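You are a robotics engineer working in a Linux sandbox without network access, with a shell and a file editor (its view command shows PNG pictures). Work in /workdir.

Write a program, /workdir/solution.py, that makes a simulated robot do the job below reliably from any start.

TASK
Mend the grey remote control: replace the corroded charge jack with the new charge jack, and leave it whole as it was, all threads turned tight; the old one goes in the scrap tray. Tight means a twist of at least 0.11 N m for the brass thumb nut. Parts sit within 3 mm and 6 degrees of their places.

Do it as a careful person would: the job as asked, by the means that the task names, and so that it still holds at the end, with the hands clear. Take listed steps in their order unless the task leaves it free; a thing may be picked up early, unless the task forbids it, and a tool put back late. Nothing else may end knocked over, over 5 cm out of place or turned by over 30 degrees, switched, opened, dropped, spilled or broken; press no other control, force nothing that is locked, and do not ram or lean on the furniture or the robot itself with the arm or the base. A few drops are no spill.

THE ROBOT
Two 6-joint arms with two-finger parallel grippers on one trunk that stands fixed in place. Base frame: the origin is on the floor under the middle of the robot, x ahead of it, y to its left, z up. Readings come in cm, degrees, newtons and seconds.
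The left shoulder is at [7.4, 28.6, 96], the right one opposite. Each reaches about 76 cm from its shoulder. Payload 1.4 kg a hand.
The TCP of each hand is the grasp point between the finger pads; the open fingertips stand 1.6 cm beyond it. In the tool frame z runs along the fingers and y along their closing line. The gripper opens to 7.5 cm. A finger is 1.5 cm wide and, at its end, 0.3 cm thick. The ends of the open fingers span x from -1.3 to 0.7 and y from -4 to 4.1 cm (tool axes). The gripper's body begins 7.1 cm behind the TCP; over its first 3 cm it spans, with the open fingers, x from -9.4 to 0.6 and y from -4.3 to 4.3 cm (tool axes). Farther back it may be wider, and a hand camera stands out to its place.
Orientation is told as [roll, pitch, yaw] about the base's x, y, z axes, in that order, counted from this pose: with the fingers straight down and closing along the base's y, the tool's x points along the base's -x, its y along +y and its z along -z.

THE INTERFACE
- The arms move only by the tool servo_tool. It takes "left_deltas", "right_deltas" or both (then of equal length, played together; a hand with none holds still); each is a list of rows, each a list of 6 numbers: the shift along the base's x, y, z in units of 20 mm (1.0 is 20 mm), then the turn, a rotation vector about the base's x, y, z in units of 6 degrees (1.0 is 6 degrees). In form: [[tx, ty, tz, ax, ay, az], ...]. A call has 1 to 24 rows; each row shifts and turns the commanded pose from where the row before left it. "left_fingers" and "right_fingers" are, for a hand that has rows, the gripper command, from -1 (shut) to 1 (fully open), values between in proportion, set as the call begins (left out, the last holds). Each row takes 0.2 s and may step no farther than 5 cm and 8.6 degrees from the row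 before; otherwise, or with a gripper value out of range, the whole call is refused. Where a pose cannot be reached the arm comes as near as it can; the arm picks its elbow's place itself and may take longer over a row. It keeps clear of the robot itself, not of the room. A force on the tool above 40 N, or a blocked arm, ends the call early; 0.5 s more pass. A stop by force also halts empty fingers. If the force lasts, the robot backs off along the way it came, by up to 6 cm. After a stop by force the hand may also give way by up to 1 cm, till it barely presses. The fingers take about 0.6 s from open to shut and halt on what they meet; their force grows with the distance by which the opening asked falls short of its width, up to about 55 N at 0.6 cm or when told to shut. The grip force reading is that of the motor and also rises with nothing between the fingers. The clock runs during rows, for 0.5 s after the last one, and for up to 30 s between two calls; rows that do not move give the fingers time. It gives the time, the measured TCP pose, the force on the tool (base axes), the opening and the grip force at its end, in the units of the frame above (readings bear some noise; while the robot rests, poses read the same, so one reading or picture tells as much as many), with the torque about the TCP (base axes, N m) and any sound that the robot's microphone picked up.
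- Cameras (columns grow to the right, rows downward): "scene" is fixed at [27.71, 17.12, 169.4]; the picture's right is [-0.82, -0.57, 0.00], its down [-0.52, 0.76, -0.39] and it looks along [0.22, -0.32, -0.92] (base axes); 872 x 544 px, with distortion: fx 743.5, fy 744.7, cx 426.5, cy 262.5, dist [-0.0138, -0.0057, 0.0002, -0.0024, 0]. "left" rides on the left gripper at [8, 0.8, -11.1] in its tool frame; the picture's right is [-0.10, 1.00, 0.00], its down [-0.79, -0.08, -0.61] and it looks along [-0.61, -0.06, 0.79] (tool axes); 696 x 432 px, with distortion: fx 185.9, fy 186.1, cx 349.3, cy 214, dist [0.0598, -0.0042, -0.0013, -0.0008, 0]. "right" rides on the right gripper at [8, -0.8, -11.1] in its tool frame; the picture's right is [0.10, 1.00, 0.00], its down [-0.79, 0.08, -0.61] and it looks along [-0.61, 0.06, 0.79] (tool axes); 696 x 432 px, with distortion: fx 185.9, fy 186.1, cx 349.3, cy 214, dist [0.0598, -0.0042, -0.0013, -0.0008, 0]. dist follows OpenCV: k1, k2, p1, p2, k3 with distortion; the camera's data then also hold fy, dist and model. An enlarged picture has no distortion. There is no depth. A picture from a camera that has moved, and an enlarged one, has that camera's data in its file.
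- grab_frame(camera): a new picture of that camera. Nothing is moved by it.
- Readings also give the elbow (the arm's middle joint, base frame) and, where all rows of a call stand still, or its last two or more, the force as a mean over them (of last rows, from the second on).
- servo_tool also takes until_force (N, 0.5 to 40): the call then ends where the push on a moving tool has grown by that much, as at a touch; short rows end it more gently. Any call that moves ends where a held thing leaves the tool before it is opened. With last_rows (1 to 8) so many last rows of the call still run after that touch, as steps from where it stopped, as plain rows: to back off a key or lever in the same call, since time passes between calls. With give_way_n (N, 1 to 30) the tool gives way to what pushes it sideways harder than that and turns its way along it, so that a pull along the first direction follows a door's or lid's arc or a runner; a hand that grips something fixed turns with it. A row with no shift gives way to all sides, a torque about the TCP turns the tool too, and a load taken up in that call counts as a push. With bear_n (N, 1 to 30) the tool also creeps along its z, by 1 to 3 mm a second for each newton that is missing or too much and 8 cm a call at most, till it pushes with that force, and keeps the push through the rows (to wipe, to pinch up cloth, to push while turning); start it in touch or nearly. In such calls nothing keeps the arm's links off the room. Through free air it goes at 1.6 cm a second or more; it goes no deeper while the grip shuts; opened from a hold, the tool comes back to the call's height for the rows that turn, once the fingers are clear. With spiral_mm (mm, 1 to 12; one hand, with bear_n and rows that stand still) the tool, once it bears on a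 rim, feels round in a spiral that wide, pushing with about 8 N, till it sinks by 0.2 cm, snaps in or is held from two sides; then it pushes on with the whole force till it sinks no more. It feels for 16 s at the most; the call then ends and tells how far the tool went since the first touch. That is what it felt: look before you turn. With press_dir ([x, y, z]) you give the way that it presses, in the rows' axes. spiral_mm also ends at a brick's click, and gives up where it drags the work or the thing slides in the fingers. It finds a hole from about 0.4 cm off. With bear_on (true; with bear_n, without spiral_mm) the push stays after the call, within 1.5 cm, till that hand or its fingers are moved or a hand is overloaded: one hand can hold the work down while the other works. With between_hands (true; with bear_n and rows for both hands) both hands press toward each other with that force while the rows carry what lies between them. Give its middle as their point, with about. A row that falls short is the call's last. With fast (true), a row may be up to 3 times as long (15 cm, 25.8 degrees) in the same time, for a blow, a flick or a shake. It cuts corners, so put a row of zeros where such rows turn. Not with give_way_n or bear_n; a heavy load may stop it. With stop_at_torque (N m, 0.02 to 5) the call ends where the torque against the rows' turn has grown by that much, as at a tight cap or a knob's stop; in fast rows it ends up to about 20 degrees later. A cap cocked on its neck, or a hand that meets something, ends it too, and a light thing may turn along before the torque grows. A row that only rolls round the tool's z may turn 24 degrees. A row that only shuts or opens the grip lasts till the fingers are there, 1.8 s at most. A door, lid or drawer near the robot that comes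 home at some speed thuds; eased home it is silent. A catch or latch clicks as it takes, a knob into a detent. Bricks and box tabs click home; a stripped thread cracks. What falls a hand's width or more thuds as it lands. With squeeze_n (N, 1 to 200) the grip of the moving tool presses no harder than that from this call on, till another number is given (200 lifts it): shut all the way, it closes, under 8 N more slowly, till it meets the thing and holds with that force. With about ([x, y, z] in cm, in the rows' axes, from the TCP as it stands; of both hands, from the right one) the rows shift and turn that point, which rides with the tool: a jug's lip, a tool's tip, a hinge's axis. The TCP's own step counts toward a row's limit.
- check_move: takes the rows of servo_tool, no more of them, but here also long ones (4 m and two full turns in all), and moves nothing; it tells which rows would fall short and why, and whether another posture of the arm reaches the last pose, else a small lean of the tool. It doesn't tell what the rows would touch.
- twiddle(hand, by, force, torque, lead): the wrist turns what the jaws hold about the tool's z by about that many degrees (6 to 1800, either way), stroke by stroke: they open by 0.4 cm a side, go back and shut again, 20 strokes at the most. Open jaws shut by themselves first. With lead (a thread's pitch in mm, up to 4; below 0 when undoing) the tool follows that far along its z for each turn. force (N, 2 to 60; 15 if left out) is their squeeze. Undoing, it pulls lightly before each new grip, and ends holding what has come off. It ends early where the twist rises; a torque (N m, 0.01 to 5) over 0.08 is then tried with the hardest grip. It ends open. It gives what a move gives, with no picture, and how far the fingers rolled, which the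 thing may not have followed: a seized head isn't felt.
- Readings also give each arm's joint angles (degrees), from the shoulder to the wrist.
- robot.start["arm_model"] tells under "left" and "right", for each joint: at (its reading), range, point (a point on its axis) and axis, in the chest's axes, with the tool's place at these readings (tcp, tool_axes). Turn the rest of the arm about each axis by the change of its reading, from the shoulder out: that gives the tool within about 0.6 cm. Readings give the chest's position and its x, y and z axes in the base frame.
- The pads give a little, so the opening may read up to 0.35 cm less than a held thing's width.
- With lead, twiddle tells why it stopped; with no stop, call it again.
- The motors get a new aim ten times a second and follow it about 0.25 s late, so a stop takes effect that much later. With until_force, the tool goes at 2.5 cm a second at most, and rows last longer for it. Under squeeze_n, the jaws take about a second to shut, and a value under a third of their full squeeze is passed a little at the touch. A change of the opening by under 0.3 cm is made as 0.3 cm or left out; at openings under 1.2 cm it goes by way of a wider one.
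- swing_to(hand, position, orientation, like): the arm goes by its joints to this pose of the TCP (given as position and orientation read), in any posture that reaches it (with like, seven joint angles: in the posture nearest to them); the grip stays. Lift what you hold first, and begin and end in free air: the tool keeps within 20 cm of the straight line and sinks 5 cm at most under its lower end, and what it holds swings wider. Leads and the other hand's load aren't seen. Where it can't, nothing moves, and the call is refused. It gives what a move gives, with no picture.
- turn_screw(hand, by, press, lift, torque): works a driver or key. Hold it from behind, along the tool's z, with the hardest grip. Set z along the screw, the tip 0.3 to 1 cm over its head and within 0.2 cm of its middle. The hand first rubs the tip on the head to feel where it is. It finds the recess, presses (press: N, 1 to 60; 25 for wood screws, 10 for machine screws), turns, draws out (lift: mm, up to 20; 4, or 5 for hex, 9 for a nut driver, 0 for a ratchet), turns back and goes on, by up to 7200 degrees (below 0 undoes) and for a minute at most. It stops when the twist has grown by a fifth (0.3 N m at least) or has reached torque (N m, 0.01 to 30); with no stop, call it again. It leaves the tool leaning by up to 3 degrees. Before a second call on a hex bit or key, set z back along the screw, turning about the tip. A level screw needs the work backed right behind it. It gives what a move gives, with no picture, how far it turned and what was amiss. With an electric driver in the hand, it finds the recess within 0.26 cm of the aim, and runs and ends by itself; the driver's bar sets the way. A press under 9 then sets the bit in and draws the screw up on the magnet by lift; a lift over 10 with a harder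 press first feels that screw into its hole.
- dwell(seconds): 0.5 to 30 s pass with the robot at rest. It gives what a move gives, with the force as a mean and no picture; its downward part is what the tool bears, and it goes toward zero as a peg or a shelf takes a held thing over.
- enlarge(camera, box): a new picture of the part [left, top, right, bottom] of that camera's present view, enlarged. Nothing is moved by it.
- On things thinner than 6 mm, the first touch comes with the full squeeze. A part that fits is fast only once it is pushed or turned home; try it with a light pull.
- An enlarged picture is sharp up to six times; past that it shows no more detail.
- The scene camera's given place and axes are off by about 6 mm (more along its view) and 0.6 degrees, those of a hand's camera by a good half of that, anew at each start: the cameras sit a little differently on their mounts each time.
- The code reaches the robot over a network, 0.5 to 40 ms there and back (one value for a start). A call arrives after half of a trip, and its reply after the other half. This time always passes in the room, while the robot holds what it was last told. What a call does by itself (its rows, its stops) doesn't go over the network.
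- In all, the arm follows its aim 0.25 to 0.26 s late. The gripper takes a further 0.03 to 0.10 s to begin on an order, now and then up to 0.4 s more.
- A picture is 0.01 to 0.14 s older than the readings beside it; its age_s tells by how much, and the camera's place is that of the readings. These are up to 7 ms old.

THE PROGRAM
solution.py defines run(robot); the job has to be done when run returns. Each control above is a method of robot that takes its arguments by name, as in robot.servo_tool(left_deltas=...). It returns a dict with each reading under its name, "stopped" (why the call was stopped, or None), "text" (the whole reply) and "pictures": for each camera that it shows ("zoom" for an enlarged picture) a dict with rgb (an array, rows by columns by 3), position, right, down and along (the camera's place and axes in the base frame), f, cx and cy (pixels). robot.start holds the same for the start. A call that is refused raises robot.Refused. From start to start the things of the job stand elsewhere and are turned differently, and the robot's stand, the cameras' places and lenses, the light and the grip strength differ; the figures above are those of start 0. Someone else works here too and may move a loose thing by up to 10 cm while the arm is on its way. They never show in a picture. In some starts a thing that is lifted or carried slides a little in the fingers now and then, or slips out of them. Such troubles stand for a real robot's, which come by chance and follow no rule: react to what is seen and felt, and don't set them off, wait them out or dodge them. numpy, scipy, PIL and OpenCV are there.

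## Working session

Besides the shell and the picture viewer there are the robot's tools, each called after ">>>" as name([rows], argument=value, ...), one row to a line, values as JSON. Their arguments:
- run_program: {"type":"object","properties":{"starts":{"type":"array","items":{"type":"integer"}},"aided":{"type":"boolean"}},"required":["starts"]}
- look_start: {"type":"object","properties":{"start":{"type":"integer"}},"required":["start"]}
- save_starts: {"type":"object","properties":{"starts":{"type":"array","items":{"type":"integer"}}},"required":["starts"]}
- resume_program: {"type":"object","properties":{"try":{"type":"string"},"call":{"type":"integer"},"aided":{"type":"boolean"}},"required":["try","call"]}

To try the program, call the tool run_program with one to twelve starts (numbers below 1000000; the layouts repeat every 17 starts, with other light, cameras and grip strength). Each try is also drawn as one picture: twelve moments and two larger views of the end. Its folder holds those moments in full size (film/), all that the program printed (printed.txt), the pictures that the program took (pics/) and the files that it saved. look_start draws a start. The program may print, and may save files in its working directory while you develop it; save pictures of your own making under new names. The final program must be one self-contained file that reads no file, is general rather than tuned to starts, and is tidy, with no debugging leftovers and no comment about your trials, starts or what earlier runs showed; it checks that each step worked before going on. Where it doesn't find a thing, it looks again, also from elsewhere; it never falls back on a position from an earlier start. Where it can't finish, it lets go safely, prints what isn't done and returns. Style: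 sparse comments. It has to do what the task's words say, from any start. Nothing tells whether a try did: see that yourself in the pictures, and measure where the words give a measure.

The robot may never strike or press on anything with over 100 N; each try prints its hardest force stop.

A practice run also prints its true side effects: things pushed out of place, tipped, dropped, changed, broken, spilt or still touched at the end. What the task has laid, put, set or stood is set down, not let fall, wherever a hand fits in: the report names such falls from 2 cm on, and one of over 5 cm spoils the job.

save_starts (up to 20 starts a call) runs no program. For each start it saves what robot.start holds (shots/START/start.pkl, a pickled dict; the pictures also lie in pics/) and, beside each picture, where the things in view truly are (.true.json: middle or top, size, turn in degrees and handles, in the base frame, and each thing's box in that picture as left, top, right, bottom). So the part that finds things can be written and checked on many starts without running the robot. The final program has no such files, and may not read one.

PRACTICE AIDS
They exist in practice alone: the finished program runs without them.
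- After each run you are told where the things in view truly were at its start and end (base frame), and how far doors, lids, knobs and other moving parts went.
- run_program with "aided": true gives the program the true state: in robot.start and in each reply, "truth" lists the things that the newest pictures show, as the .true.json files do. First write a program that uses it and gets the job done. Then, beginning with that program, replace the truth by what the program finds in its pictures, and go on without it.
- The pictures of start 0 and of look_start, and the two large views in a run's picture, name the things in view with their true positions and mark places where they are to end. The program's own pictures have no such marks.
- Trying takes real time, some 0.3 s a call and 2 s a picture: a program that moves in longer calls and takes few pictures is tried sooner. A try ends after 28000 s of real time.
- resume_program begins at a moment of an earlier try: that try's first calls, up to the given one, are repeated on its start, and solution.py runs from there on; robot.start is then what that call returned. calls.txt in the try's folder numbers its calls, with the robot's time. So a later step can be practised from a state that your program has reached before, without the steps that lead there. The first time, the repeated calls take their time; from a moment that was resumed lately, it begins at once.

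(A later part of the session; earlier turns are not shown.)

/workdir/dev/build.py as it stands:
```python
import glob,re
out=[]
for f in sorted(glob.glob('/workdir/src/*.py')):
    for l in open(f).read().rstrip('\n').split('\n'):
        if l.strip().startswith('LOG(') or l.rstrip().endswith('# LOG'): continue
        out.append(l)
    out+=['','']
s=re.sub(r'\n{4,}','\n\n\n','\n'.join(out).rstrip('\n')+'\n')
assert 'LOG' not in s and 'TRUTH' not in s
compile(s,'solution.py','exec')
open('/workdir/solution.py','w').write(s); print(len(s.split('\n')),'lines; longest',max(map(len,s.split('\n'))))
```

```bash
cd /workdir && cat src/f_job.py
```

```text
# ---------------------------------------------------------------- the repair

THREAD_PITCH = 0.08
THREAD_END, STUD_TIP = 7.8, 8.3
TIGHT = 0.27  # N m over the wrist's own drag: well over what is asked, as the reading is rough
PULLING_GRIP = hand_at(0, 0.6, 1.55, -90, -27)  # on the pack, leant clear of the other hand


class Repair(Bench):

    def in_remote(self, part):
        self.find(part)
        return norm((part.pose - part.seat)[:3, 3]) < 1.8

    def grip_in_seat(self, arm, part, grip, tolerance):
        goal = raised(part.pose, max(0, part.seat[2, 3] - part.pose[2, 3])) @ grip
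        over = raised(goal, max(1.8, 7 - apply(goal, TIPS)[2]))
        self.use(arm).travel(raised(over, 1.5), opening=part.size[0] + 1.1)
        if not arm.fix():
            raise Trouble("the remote control is not where it was")
        arm.go(over, 0.5)
        arm.align(over, slack(0.15, 0.2, 0.3))
        arm.go(goal, 0.4)
        arm.align(goal, tolerance)
        self.close_on(arm, part, goal, grip)

    def comes_free(self, arm, lift=0.7):
        """Try the held part with a light pull; it stays lifted if it comes."""
        arm.fix()
        start = arm.tool
        arm.go(raised(start, lift), 0.25)
        arm.fix()
        free = arm.tool[2, 3] - start[2, 3] > 0.45 * lift
        LOG(arm, "free", arm.tool[2, 3] - start[2, 3], lift)
        if not free:
            arm.go(start, 0.25)
        return free

    def let_go_in_seat(self, arm):
        self.release(arm)
        arm.go(raised(arm.tool, 2.5), 0.5)

    # The thumb nut.

    def nut_grip(self, yaw, height):
        return pose((0, 0, height)) @ self.nut.grip(turn=yaw - self.nut.yaw)

    def stroke_ends(self):
        yaws = [yaw for yaw in range(-85, 170, 5) if self.right.posture(self.nut_grip(yaw, 9)) is not None]
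        runs = np.split(yaws, np.flatnonzero(np.diff(yaws) > 5) + 1)
        longest = max(runs, key=len)
        if len(longest) < 22:
            raise Trouble("the thumb nut is out of reach")
        return longest[0] + 10, longest[-1] - 10

    def swing(self, start, degrees, rise=0.0, hop=0.0, **options):
        """Take the tool from the pose `start` round the stud."""
        arm, path = self.right, []
        for share in eased(int(abs(degrees) / (18 if hop else 12)) + 1):
            lift = rise * share + hop * np.sin(np.pi * share)
            path += arm.line_to(flat(0, 0, lift, degrees * share) @ start, 9, path[-1] if path else arm.q)[-1:]
        arm.follow(path, fast=True, **options)

    def grip_nut(self, yaw, squeeze):
        """Come to the nut on its stud with this yaw and take it."""
        arm, nut = self.use(self.right), self.nut
        goal = self.nut_grip(yaw, nut.pose[2, 3])
        if norm(apply(arm.tool, TIPS) - apply(goal, TIPS)) < 0.8:
            now = yaw_of(arm.tool)
            self.swing(self.nut_grip(now, nut.pose[2, 3]), yaw - now, hop=0.5, learn=True)
        else:
            arm.travel(raised(goal, 3.5), opening=3)
            arm.align(raised(goal, 1.8), slack(0.15, 0.15, 0.3))
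            arm.go(goal, 0.5)
        arm.fix()
        arm.settle(goal, slack(0.1, 0.1, 0.12))
        self.close_on(arm, nut, goal, nut.grip(), squeeze)
        return goal

    def leave_nut(self, height):
        self.release(self.right).pose = pose((0, 0, height))
        self.right.anchor()

    def take_nut_off(self):
        arm, nut = self.right, self.nut
        if not self.in_remote(nut):
            return
        low, high = self.stroke_ends()
        for _ in range(int(12 * 360 / (high - low))):
            rise = THREAD_PITCH * (high - low) / 360
            height = min(nut.pose[2, 3] + rise, THREAD_END)
            self.swing(self.grip_nut(low, 50), high - low, rise)
            LOG(arm, "undone", height, TRUTH(arm, nut))
            if height > THREAD_END - 0.1 and self.comes_free(arm):
                arm.go(raised(arm.tool, 1), 0.4)
                return self.park(arm)
            self.leave_nut(height)
        raise Trouble("the thumb nut does not come off")

    def twists(self):
        """Turn on round the stud in small steps, giving the twist read after each."""
        arm = self.right
        start, q = arm.tool, arm.q
        for degrees in range(3, 40, 3):
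            ahead = arm.line_to(flat(0, 0, 0, -degrees) @ start, 9, q)[-1]
            way, q = np.clip((ahead - q) / (0.3 * DEG), -1, 1) * (0, 0, 0, 1, 1, 1), ahead
            arm.send([q + arm.lead(q, way)] * 2)
            LOG(arm, "twist", degrees, arm.torque, (q - arm.q)[5] / DEG, arm.heard)
            yield arm.torque[2]

    def resistance(self, drag):
        """Turn on with a hard grip for as long as the nut resists; gives the most twist that it took."""
        self.right.grip(0, squeeze_n=200)
        felt = []
        for twist in self.twists():
            felt.append(twist - drag)
            if felt[-1] > TIGHT or len(felt) > 4 and max(felt[-4:]) < 0.07:
                break
        return max(felt)

    def start_nut(self, yaw, stroke):
        """Set the nut on the stud and turn it till the thread holds it."""
        arm = self.right
        self.pick(self.nut)
        arm.held = arm.held @ flat(0, 0, 0, yaw_of(inv(arm.held)) - yaw)
        for _ in range(3):
            self.lower_onto_stud(arm, THREAD_END + 0.2)
            self.swing(pose((0, 0, THREAD_END)) @ inv(arm.held), -stroke - 30, force=(0, 0, -2))
            if not self.comes_free(arm):
                return self.leave_nut(THREAD_END - 0.05)
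        raise Trouble("the thumb nut does not take the thread")

    def put_nut_on(self):
        arm, nut = self.right, self.nut
        low, high = self.stroke_ends()
        stroke, drag, felt = high - low - 35, None, [0, 0]
        if not self.in_remote(nut):
            self.start_nut(high, stroke)
        for _ in range(int(12 * 360 / stroke)):
            height = max(nut.pose[2, 3] - THREAD_PITCH * stroke / 360, nut.seat[2, 3])
            # With so light a grip the fingers slip before the thread is strained.
            self.swing(self.grip_nut(high, 12), -stroke, force=(0, 0, -1))
            if drag is not None and height < nut.seat[2, 3] + 0.07:
                felt.append(self.resistance(drag))
            LOG(arm, "done", height, TRUTH(arm, nut))
            self.leave_nut(height)
            if drag is None:
                drag = max(0, np.median([*itertools.islice(self.twists(), 5)]))
            if felt[-1] > TIGHT or min(felt[-2:]) > 0.7 * TIGHT:
                break
        else:
            raise Trouble("the thumb nut does not come tight")
        arm.go(raised(arm.tool, 2.5), 0.5)
        arm.go(self.nut_grip(high - 30, STUD_TIP + 1.5))
        if not self.seated(arm, nut):
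            raise Trouble("the thumb nut is not down on the clamp")

    # Taking parts out.

    def lift_clamp(self):
        arm, clamp = self.right, self.clamp
        self.grip_in_seat(arm, clamp, clamp.grip(self.seat_pitch(clamp)), slack(0.1, 0.2, 0.1))
        if not any(self.comes_free(arm, lift) for lift in (1.0, 1.6)):
            self.let_go_in_seat(arm)
            raise Trouble("the pack clamp does not lift")
        arm.go(raised(clamp.seat, 2.6) @ inv(arm.held), 0.4)

    @contextlib.contextmanager
    def holding_down(self):
        """The right hand presses on the clamp's post meanwhile."""
        arm, press = self.right, pose((0.4, 1.6, 6.3), (27 * DEG, 0, 0)) @ hand_at(0, 0, 0, 0, -11)
        corner = (0.55, 0, 1.55)
        self.resting.discard(arm)
        arm.travel(pose((0, -4, 5.5)) @ press, opening=0)
        arm.fix()
        arm.go(raised(press, 2.8))
        arm.align(raised(press, 2.8), slack(0.2, 0.2, 0.3, 2))
        try:
            arm.go(press, 0.4)
            arm.drive([(press, (0, 8, -22), 8)], corner)
            yield
        finally:
            if arm.aim is not None:
                arm.bears([(press, (0, 0, 0), 8)], corner)
            arm.go(raised(press, 3))
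            arm.go(pose((0, -5, 5.5)) @ press)

    def pull_out(self, part):
        arm, place = self.left, part.pose
        if part is self.pack:
            self.grip_in_seat(arm, part, PULLING_GRIP, slack(0.15, 0.3, 0.25))
        else:
            self.grip_in_seat(arm, part, part.grip(self.seat_pitch(part)), slack(0.12, 0.12, 0.15))
        start, upward = arm.tool, arm.straight_pull()
        rise = lambda: arm.tool[2, 3] - start[2, 3]
        with self.holding_down():
            arm.grip(0, squeeze_n=200)
            for pull in range(4, 37, 2):
                jolted = not arm.bears([(start, pull * upward, 3)])
                # The arm bends under the pull, so the readings rise before the part does.
                if jolted or "pop" in arm.heard or rise() > 1.1 + 0.03 * pull:
                    if rise() < 1.6:
                        arm.go(pose((0, -0.2, 2)) @ start, 0.5)
                    break
            else:
                arm.drive([(start, (0, 0, 0), 5)])
        arm.fix()
        if rise() < 0.7:
            arm.go(start, 0.25)
            self.let_go_in_seat(arm)
            part.pose = place
            raise Trouble(f"the {part.name} does not come out")

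    def take(self, part):
        """Get the part into the hand that fits it, from the mat or out of the remote."""
        if not self.in_remote(part):
            self.pick(part)
        elif part is self.clamp:
            self.lift_clamp()
        else:
            self.pull_out(part)

    def set_aside(self, part):
        if self.in_remote(part):
            self.take(part)
            self.park(self.fitter(part))

    def scrap_old_jack(self):
        arm, old, tray = self.left, self.old, self.tray
        in_tray = lambda: (abs(apply(inv(tray.pose), old.pose[:3, 3])) < tray.box[1] - 0.5).all()
        self.find(tray)
        self.find(old)
        if in_tray():
            return
        self.take(old)
        for _ in range(4):
            self.find(tray)
            options = []
            for yaw, lean in itertools.product(range(-180, 180, 20), (0, 8, 16, 24)):
                goal = arm.leant(flat(*tray.pose[:2, 3], 0.4 + lean / 50, yaw) @ inv(arm.held), lean)
                options.append((abs(yaw) / 200 + lean / 10, 2.6, arm, goal))
            goal, before = self.choose(options, tray)[2], tray.pose
            self.use(arm).travel(raised(goal, 3))
            if self.still_there(arm, tray):
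                break
        else:
            raise Trouble("the scrap tray keeps moving")
        self.set_down(arm, pose((*(tray.pose - before)[:2, 3], 0)) @ goal)
        if not in_tray():
            raise Trouble("the corroded jack does not lie in the tray")

    # Putting parts in.

    def lower_onto_stud(self, arm, height):
        """Set the held part's bore over the stud and work it down past the tip to this height."""
        at = lambda z, x=0, y=0: pose((x, y, z)) @ inv(arm.held)
        self.use(arm).travel(at(STUD_TIP + 1.5))
        for _ in range(4):
            arm.fix()
            self.check_load(arm)
            bore = arm.held[:3, 3]
            arm.go(at(STUD_TIP + 0.3), 0.4)
            arm.align(at(STUD_TIP + 0.2), slack(0.08, 0.08, 0.15, 1.2), bore)
            arm.go(at(STUD_TIP - 0.7), 0.2)
            for _ in range(5):
                arm.fix()
                LOG(arm, "onstud", arm.tool @ arm.held, TRUTH(arm, arm.load))
                x, y, z = apply(arm.tool, bore)
                if z < height and np.hypot(x, y) < (0.11 if z > THREAD_END else 0.25):
                    return
                arm.go(at(z - 0.3, -0.4 * x, -0.4 * y), 0.2, force=(0, 0, -1))
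            arm.go(at(STUD_TIP + 0.8), 0.4)
        raise Trouble(f"the {arm.load.name} does not go onto the stud")

    def put_clamp_on(self):
        arm, clamp = self.right, self.clamp
        self.take(clamp)
        self.lower_onto_stud(arm, STUD_TIP - 0.6)
        at = lambda z, yaw=0: clamp.seat @ flat(0, 0, z, yaw) @ inv(arm.held)
        for yaw in (0, 3, -3, 6, -6):
            arm.drive([(at(0.7, yaw), (0, 0, -1), 5)])
            arm.fix()
            LOG(arm, "onpin", arm.tool @ arm.held, TRUTH(arm, clamp))
            if (arm.tool @ arm.held)[2, 3] < clamp.seat[2, 3] + 0.9:
                break
        else:
            raise Trouble("the pack clamp does not go onto its pin")
        arm.drive([(at(-0.3), (0, 0, -2), 6)])
        self.let_go_in_seat(arm)
        for _ in range(3):
            seated = self.seated(arm, clamp)
            if clamp.pose is None or abs(yaw_of(clamp.pose)) < 3:
                break
            arm.go(at(0), 0.4)  # a light pinch sets it straight
            arm.align(at(0), slack(0.06, 0.2, 0.15), looks=3)
            arm.grip(0, squeeze_n=5)
            arm.grip(arm.width + 1.1)
            arm.go(raised(arm.tool, 2.5), 0.5)
        if not seated:
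            raise Trouble("the pack clamp is not seated")

    def put_pack_in(self):
        """One end goes in first and is pushed to the wall; then the pack is levelled and pressed down."""
        arm, pack = self.left, self.pack
        self.take(pack)
        at = lambda x, y, z, dip=0: pack.seat @ pose((x, y, z), (-dip * DEG, 0, 0)) @ inv(arm.held)
        off = lambda: (arm.tool @ arm.held - pack.seat)[:3, 3]
        self.use(arm).travel(at(0, 0, 3.5))
        for attempt in range(4):
            arm.fix()
            self.check_load(arm)
            for height, tolerance in ((1.8, slack(0.1, 0.15, 0.25, 1)), (1.1, slack(0.15, 0.25, 0.15, 1))):
                arm.go(at(0, -0.3, height, 4), 0.4)
                arm.align(at(0, -0.3, height, 4), tolerance, looks=3)
            arm.drive([(at(0, 0.15, 1, 4), (0, 1.5, 0), 4)])
            arm.fix()  # LOG
            LOG(arm, "wall", arm.tool @ arm.held, TRUTH(arm, pack))
            for strength in (0, 1, 1.5, 1.5):
                side = -strength * np.sign(off()[0])
                arm.drive([(at(0.15 * side, 0.1, 0.2), (1.2 * side, 0.7, -3), 8)])
                arm.fix()
                LOG(arm, "bay", arm.tool @ arm.held, TRUTH(arm, pack))
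                if off()[2] < 0.6 or abs(off()[1]) > 0.4:
                    break
            for push in range(8, 33, 4) if (abs(off()) < (0.25, 0.4, 0.9)).all() else ():
                arm.bears([(at(0, 0, -0.3), (0, 0, -push), 4)])
                arm.fix()
                LOG(arm, "press", arm.tool @ arm.held, TRUTH(arm, pack))
                if off()[2] < 0.12:
                    break
                arm.grip(0, squeeze_n=200)
            if off()[2] < 0.4:
                break
            arm.go(at(0, -0.3, 2.2), 0.4)
        else:
            raise Trouble("the battery pack does not go into its bay")
        arm.drive([(at(0, 0, -0.3), (0, 0, 0), 4)])
        self.let_go_in_seat(arm)
        if not self.seated(arm, pack):
            raise Trouble("the battery pack is not seated")

    def slide_into_seat(self, arm, jack):
        """The jack is leant and slid along the wall, till its low edge meets the side of its seat."""
        at = lambda x, y, z, roll=0: jack.seat @ pose((x, y, z), (0, -roll * DEG, 0)) @ inv(arm.held)
        arm.go(at(0.3, -0.25, 1, 7), 0.4)
        arm.align(at(0.3, -0.25, 1, 7), slack(0.15, 0.15, 0.25, 2), arm.held[:3, 3], looks=3)
        LOG(arm, "hover", arm.tool @ arm.held, TRUTH(arm, jack))
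        arm.go(at(0.3, 0.1, 0.9, 7), force=(0, 1, 0))
        arm.go(at(0.3, 0.05, 0.15, 7), 0.3, force=(0, 1, -1))
        side, level = 1, False
        for step in range(9):
            arm.fix()
            x, y, z = (arm.tool @ arm.held - jack.seat)[:3, 3]
            LOG(arm, "in", arm.tool @ arm.held, TRUTH(arm, jack))
            if level and z < 0.28 and abs(x) < 0.15:
                return True
            side = np.sign(x) if abs(x) > 0.1 else side
            level = step > 0 and not level and abs(x) < 0.1
            if level:
                arm.go(at(x, y + 0.05, z - 0.45), 0.2, force=(-0.5 * side, 1, -1))
            else:
                arm.go(at(-(0.05 + 0.03 * step) * side, max(y, 0) + 0.05, z - 0.1, 7 * side), 0.2, force=(0, 1, -2.5))
        arm.go(raised(arm.tool, 0.7), 0.4)
        return False

    def put_new_jack_in(self):
        arm, jack, point = self.left, self.new, (0, 0, 2)
        self.take(jack)
        over = lambda z: jack.seat @ pose((0.2, -0.4, z)) @ inv(arm.held)
        self.use(arm).travel(over(3.8))
        arm.fix()
        self.check_load(arm)
        arm.go(over(3.1), 0.4)
        arm.align(over(3.1), slack(0.25, 0.2, 0.35, 3), arm.held[:3, 3], looks=3)
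        if not any(self.slide_into_seat(arm, jack) for _ in range(3)):
            raise Trouble("the new jack does not go into its seat")
        start = arm.tool
        arm.grip(0, squeeze_n=200)
        arm.relax()
        for push in range(6, 36, 3):
            arm.bears([(start, (0, 0, -push), 2)], point)
            if "snap" in arm.heard:
                break
        else:
            raise Trouble("the new jack does not snap home")
        arm.drive([(start, (0, 0, 0), 5)], point)
        self.let_go_in_seat(arm)

    # Running the steps.

    def recover(self):
        """Leave both hands empty."""
        for arm in self.arms:
            arm.relax()
            if arm.load and arm.empty:
                arm.load.lose(arm.tool @ arm.held)
                arm.load = None
        for arm in self.arms:
            if arm.load:
                self.use(arm)
                if norm((arm.tool @ arm.held - arm.load.seat)[:3, 3]) < 1.5 and not self.comes_free(arm, 1.2):
                    self.let_go_in_seat(arm)
                else:
                    self.park(arm)

    def withdraw(self):
        for arm in self.arms:
            self.rest(arm)

    def steps(self):
        return [("find the remote control", self.get_bearings),
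                ("take the thumb nut off", self.take_nut_off),
                ("lift the pack clamp off", lambda: self.set_aside(self.clamp)),
                ("lift the battery pack out", lambda: self.set_aside(self.pack)),
                ("put the corroded jack in the scrap tray", self.scrap_old_jack),
                ("fit the new jack", self.put_new_jack_in),
                ("put the battery pack back", self.put_pack_in),
                ("put the pack clamp back", self.put_clamp_on),
                ("screw the thumb nut tight", self.put_nut_on),
                ("take the hands away", self.withdraw)]

    def attempt(self, title, step, tries=5):
        for again in range(tries):
            try:
                if again:
                    self.recover()
                step()
                return True
            except (Trouble, self.robot.Refused) as trouble:
                print(f"While trying to {title}: {trouble}")
        return False


def run(robot):
    job = Repair(robot)
    steps = job.steps()
    for index, step in enumerate(steps):
        if not job.attempt(*step):
            job.attempt("let go", job.recover, 2)
            job.attempt(*steps[-1], 2)
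            print("Not done: " + "; ".join(title for title, _ in steps[index:]))
            return
    print("The new jack is in, the remote control is whole again, and the old jack is in the scrap tray.")
```

```bash
cd /workdir && python dev/build.py && wc solution.py && grep -n "LOG\|TRUTH" solution.py | head; cat dev/drv.sh; cat dev/devtools.py; cat dev/rig.py; cat dev/show.py; ls runs | tail -12
```

```text
1666 lines; longest 128
 1665  9333 77323 solution.py
#!/bin/bash
# drv.sh "args of dev_run"
cat > /workdir/solution.py <<EOT
import sys; sys.path.insert(0,'/workdir/dev')
from lib import *
def run(robot): dev_run(robot,$1)
EOT
# development-only helpers, exec'd after the src files
import pickle, time
np.set_printoptions(precision=2, suppress=True, linewidth=220)
class Counted:
    def __init__(s,robot,n=0): s.r=robot; s.n=n; s.start=robot.start; s.Refused=robot.Refused; s.truth={}; s.see(robot.start)
    def see(s,r):
        for t in r.get('truth') or []:
            if 'centre' in t: s.truth[t['name']]=t
    def __getattr__(s,k):
        f=getattr(s.r,k)
        def g(**kw):
            s.n+=1; r=f(**kw); s.see(r); return r
        return g
def LOG(arm,tag,*a):
    out=[]
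    if tag=='DATA':
        T,J=arm.chain.forward(arm.q)
        pickle.dump(dict(n=getattr(arm.robot,'n',0),h=arm.name,a=a,q=arm.q,T=T,J=J,w=arm.width,sq=arm.squeeze,F=arm.force,M=arm.torque),DATAF); DATAF.flush(); return
    for i,v in enumerate(a):
        if isinstance(v,Shot): keep_shot(arm,v,tag); continue
        if i==0 and isinstance(v,np.ndarray) and v.shape==(6,): v=v/spread(1,1)
        if isinstance(v,np.ndarray) and v.shape==(4,4): v=np.r_[v[:3,3],Rotation.from_matrix(v[:3,:3]).as_euler('xyz',degrees=True)]
        out.append('['+' '.join('%.2f'%x for x in v.ravel())+']' if isinstance(v,np.ndarray) else '%.2f'%v if isinstance(v,float) else str(v))
    print(getattr(arm.robot,'n',''),arm.name[0],tag,*out,file=LOGF,flush=True)
LOGF=open('log.txt','a'); DATAF=open('data.pkl','ab')
def save_state(robot,*arms,**extra):
    d=dict(arms={a.name:{k:(v.__dict__ if k in('chain','wide') else v) for k,v in a.__dict__.items() if k not in('robot','reply','load')} for a in arms},extra=extra)
    pickle.dump(d,open(f'state{robot.n}.pkl','wb')); print('state',robot.n)
def load_state(robot,path):
    d=pickle.load(open(path,'rb')); out=[]
    for n,s in d['arms'].items():
        a=Arm.__new__(Arm); a.__dict__.update(s); a.robot=robot; a.load=None
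        for k,c in (('chain',Chain),('wide',Shot)): o=c.__new__(c); o.__dict__.update(s[k]); setattr(a,k,o)
        a.aim=None; a.chain.neutral=np.array([25,35,80,60,90,0])*DEG; out.append(a)
    r=robot.dwell(seconds=0.5)
    for a in out: a.note(r)
    return (*out,d['extra'])
KEPT=[]
def keep(arm,shot,tag=''):
    KEPT.append(dict(n=arm.robot.n,tag=tag,h=arm.name,pic=dict(rgb=shot.rgb.astype(np.uint8),f=shot.f,cx=shot.centre[0],cy=shot.centre[1],free=shot.clear>0),tool=arm.tool,mount=arm.mount,w=arm.width))
    pickle.dump(KEPT,open('kept.pkl','wb'))
def snap(arm,pts,tag=''): keep(arm,arm.zoom(apply(inv(arm.tool),pts)),tag)
def brief(r): return ' | '.join(l for l in r['text'].split('\n') if not any(k in l for k in ('elbow','chest','joint angles','position','orientation')))
NAMES={'thumb nut':'brass thumb nut','pack clamp':'red pack clamp','battery pack':'yellow battery pack','corroded jack':'corroded charge jack','new jack':'new charge jack','scrap tray':'scrap tray'}
def TRUTH(arm,part):
    T=arm.robot.truth; t=T.get(NAMES[part.name]); r=T.get('grey remote control')
    if not t or not r: return ''
    W=flat(*r['centre'][:2],75.2,r['yaw']+90)@pose((-6,-4.17,0))
    P=inv(W)@flat(*t['centre'],t['yaw']+90)@pose(-part.box.mean(0))
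    return 'T(%.2f %.2f %.2f y%.0f t%d)'%(*P[:3,3],yaw_of(P),t['tilt'])
def save_job(job,index):
    rb=job.robot; job.robot=None
    for a in job.arms: a.robot=None; a.reply=None
    pickle.dump((job,index),open(f'job{rb.n}.pkl','wb'))
    job.robot=rb
    for a in job.arms: a.robot=rb
def load_job(robot,path):
    job,index=pickle.load(open(path,'rb')); job.robot=robot; r=robot.dwell(seconds=0.5)
    for a in job.arms: a.robot=robot; a.note(r); a.__dict__.setdefault('more_lag',np.zeros((2,6)))
    job.left.other,job.right.other=job.right,job.left; job.__dict__.setdefault('chosen',[])
    for p,n in zip(job.parts,make_parts()):
        lie=getattr(p,'lie',UPRIGHT); p.__dict__.update(dict(n.__dict__,pose=p.pose,lost_at=getattr(p,'lost_at',None))); p.lay(lie)
    return job,index
def dev_run(robot,resume=None,stop=99,attempts=4,skip=()):
    import traceback,os
    robot=Counted(robot,int(resume.split('job')[-1][:-4]) if resume else 0); t0=time.time()
    job,first=load_job(robot,'/workdir/runs/'+resume) if resume else (Repair(robot),0)
    out=[]
    try:
        for i,(title,step) in enumerate(job.steps()):
            if i<first or i>stop or i in skip: continue
            save_job(job,i); print('=====',i,title,robot.n,file=LOGF); out.append(f'{i}@{robot.n}')
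            for k in range(attempts):
                try:
                    if k or (i==first and resume): job.recover()
                    step(); break
                except Trouble as e: out.append(f'[{robot.n} {e}]'); print('TROUBLE',e,file=LOGF); save_job(job,i)
            else: out.append('GAVE UP'); break
    except Exception: out.append(traceback.format_exc()[-900:])
    print(*out,'real %.0fs'%(time.time()-t0))

def keep_shot(arm,s,tag):
    d=dict(jpg=cv2.imencode('.jpg',s.rgb.astype(np.uint8),[1,95,cv2.IMWRITE_JPEG_SAMPLING_FACTOR,cv2.IMWRITE_JPEG_SAMPLING_FACTOR_444])[1],clear=cv2.imencode('.png',s.clear)[1],f=s.f,centre=s.centre,tool=arm.tool,mount=arm.mount,w=arm.width,held=arm.held,tag=tag,n=arm.robot.n,h=arm.name,last=getattr(s,'last',None))
    pickle.dump(d,SHOTF); SHOTF.flush()
SHOTF=open('shots.pkl','ab')
_match=Shot.match
def _m(s,view,edges,*a,**k):
    r=_match(s,view,edges,*a,**k); s.last=dict(view=view,edges=edges.astype(np.float32) if len(edges)!=len(REMOTE_EDGES) else None,a=a,r=r,uv=s.visible(carried(view@r[0],edges))[1].astype(np.float32)); return r
Shot.match=_m
import sys; sys.path.insert(0,'/workdir/dev')
from lib import *
import traceback
def run(robot):
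    robot=Counted(robot); job=Repair(robot); out=[]; rng=np.random.default_rng(int(robot.start['left_position'][0]*100))
    def att(tag,i,f):
        save_job(job,i); print('=====',tag,robot.n,file=LOGF); out.append(f'{tag}@{robot.n}')
        for k in range(4):
            try:
                if k: job.recover()
                f(); return True
            except Trouble as e: out.append(f'[{robot.n} {str(e)[:70]}]'); print('TROUBLE',e,file=LOGF); save_job(job,i)
        out.append('GAVE UP'); return False
    def drop(part,x,y):
        job.pick(part); arm=job.fitter(part)
        arm.travel(arm.leant(flat(x,y,7)@inv(arm.held),rng.uniform(25,45)))
        arm.grip(6); part.lose(arm.tool@arm.held); arm.load=None
    S=job.steps()
    try:
        for i in range(5): assert att(i,i,S[i][1])
        for i,part,x,y in ((5,job.new,0,21),(6,job.pack,-2,22),(7,job.clamp,-1,-17),(8,job.nut,4,-15)):
            att('drop',i,lambda:drop(part,x,y))
            att(i,i,S[i][1]); out.append(TRUTH(job.left,part))
    except Exception: out.append(traceback.format_exc()[-700:])
    print(*out)
# show.py RUN selector(python expr on n,tag,h) cols scale
import sys,glob; sys.path.insert(0,'/workdir/dev')
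from mfit import *
def shots(run):
    f=open(sorted(glob.glob(f'/workdir/runs/{run}*/shots.pkl'),key=len)[0],'rb')
    while True:
        try: yield pickle.load(f)
        except Exception: return
def toshot(d):
    s=Shot(dict(rgb=cv2.imdecode(d['jpg'],1),f=d['f'],cx=d['centre'][0],cy=d['centre'][1],position=(0,0,0),right=(1,0,0),down=(0,1,0),along=(0,0,1))); s.clear=cv2.imdecode(d['clear'],0); s.view=inv(d['tool']@d['mount']); return s
def draw(d,marks=True):
    im=np.ascontiguousarray((255*(cv2.imdecode(d['jpg'],1)/255)**.75).astype(np.uint8)[...,::-1])
    if d['last'] and marks:
        for u in d['last']['uv']: cv2.circle(im,(int(round(u[0])),int(round(u[1]))),1,(0,255,0),-1)
    cv2.putText(im,'%d %s %s %s'%(d['n'],d['h'][0],d['tag'],'%.2f'%d['last']['r'][1] if d['last'] else ''),(4,22),0,.8,(0,255,255),2); return im
if __name__=='__main__':
    D=[d for r in sys.argv[1].split(',') for d in shots(r) if eval(sys.argv[2],dict(d,share=d['last']['r'][1] if d['last'] else 0))]; print(len(D),[d['n'] for d in D])
    sheet([draw(d) for d in D[:24]],int(sys.argv[3]),sc=float(sys.argv[4]))
046_start5
046_start9
047_start15
048_start21
049_start15
049_start18
049_start2
049_start20
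049_start27
049_start28
049_start5
049_start9
```

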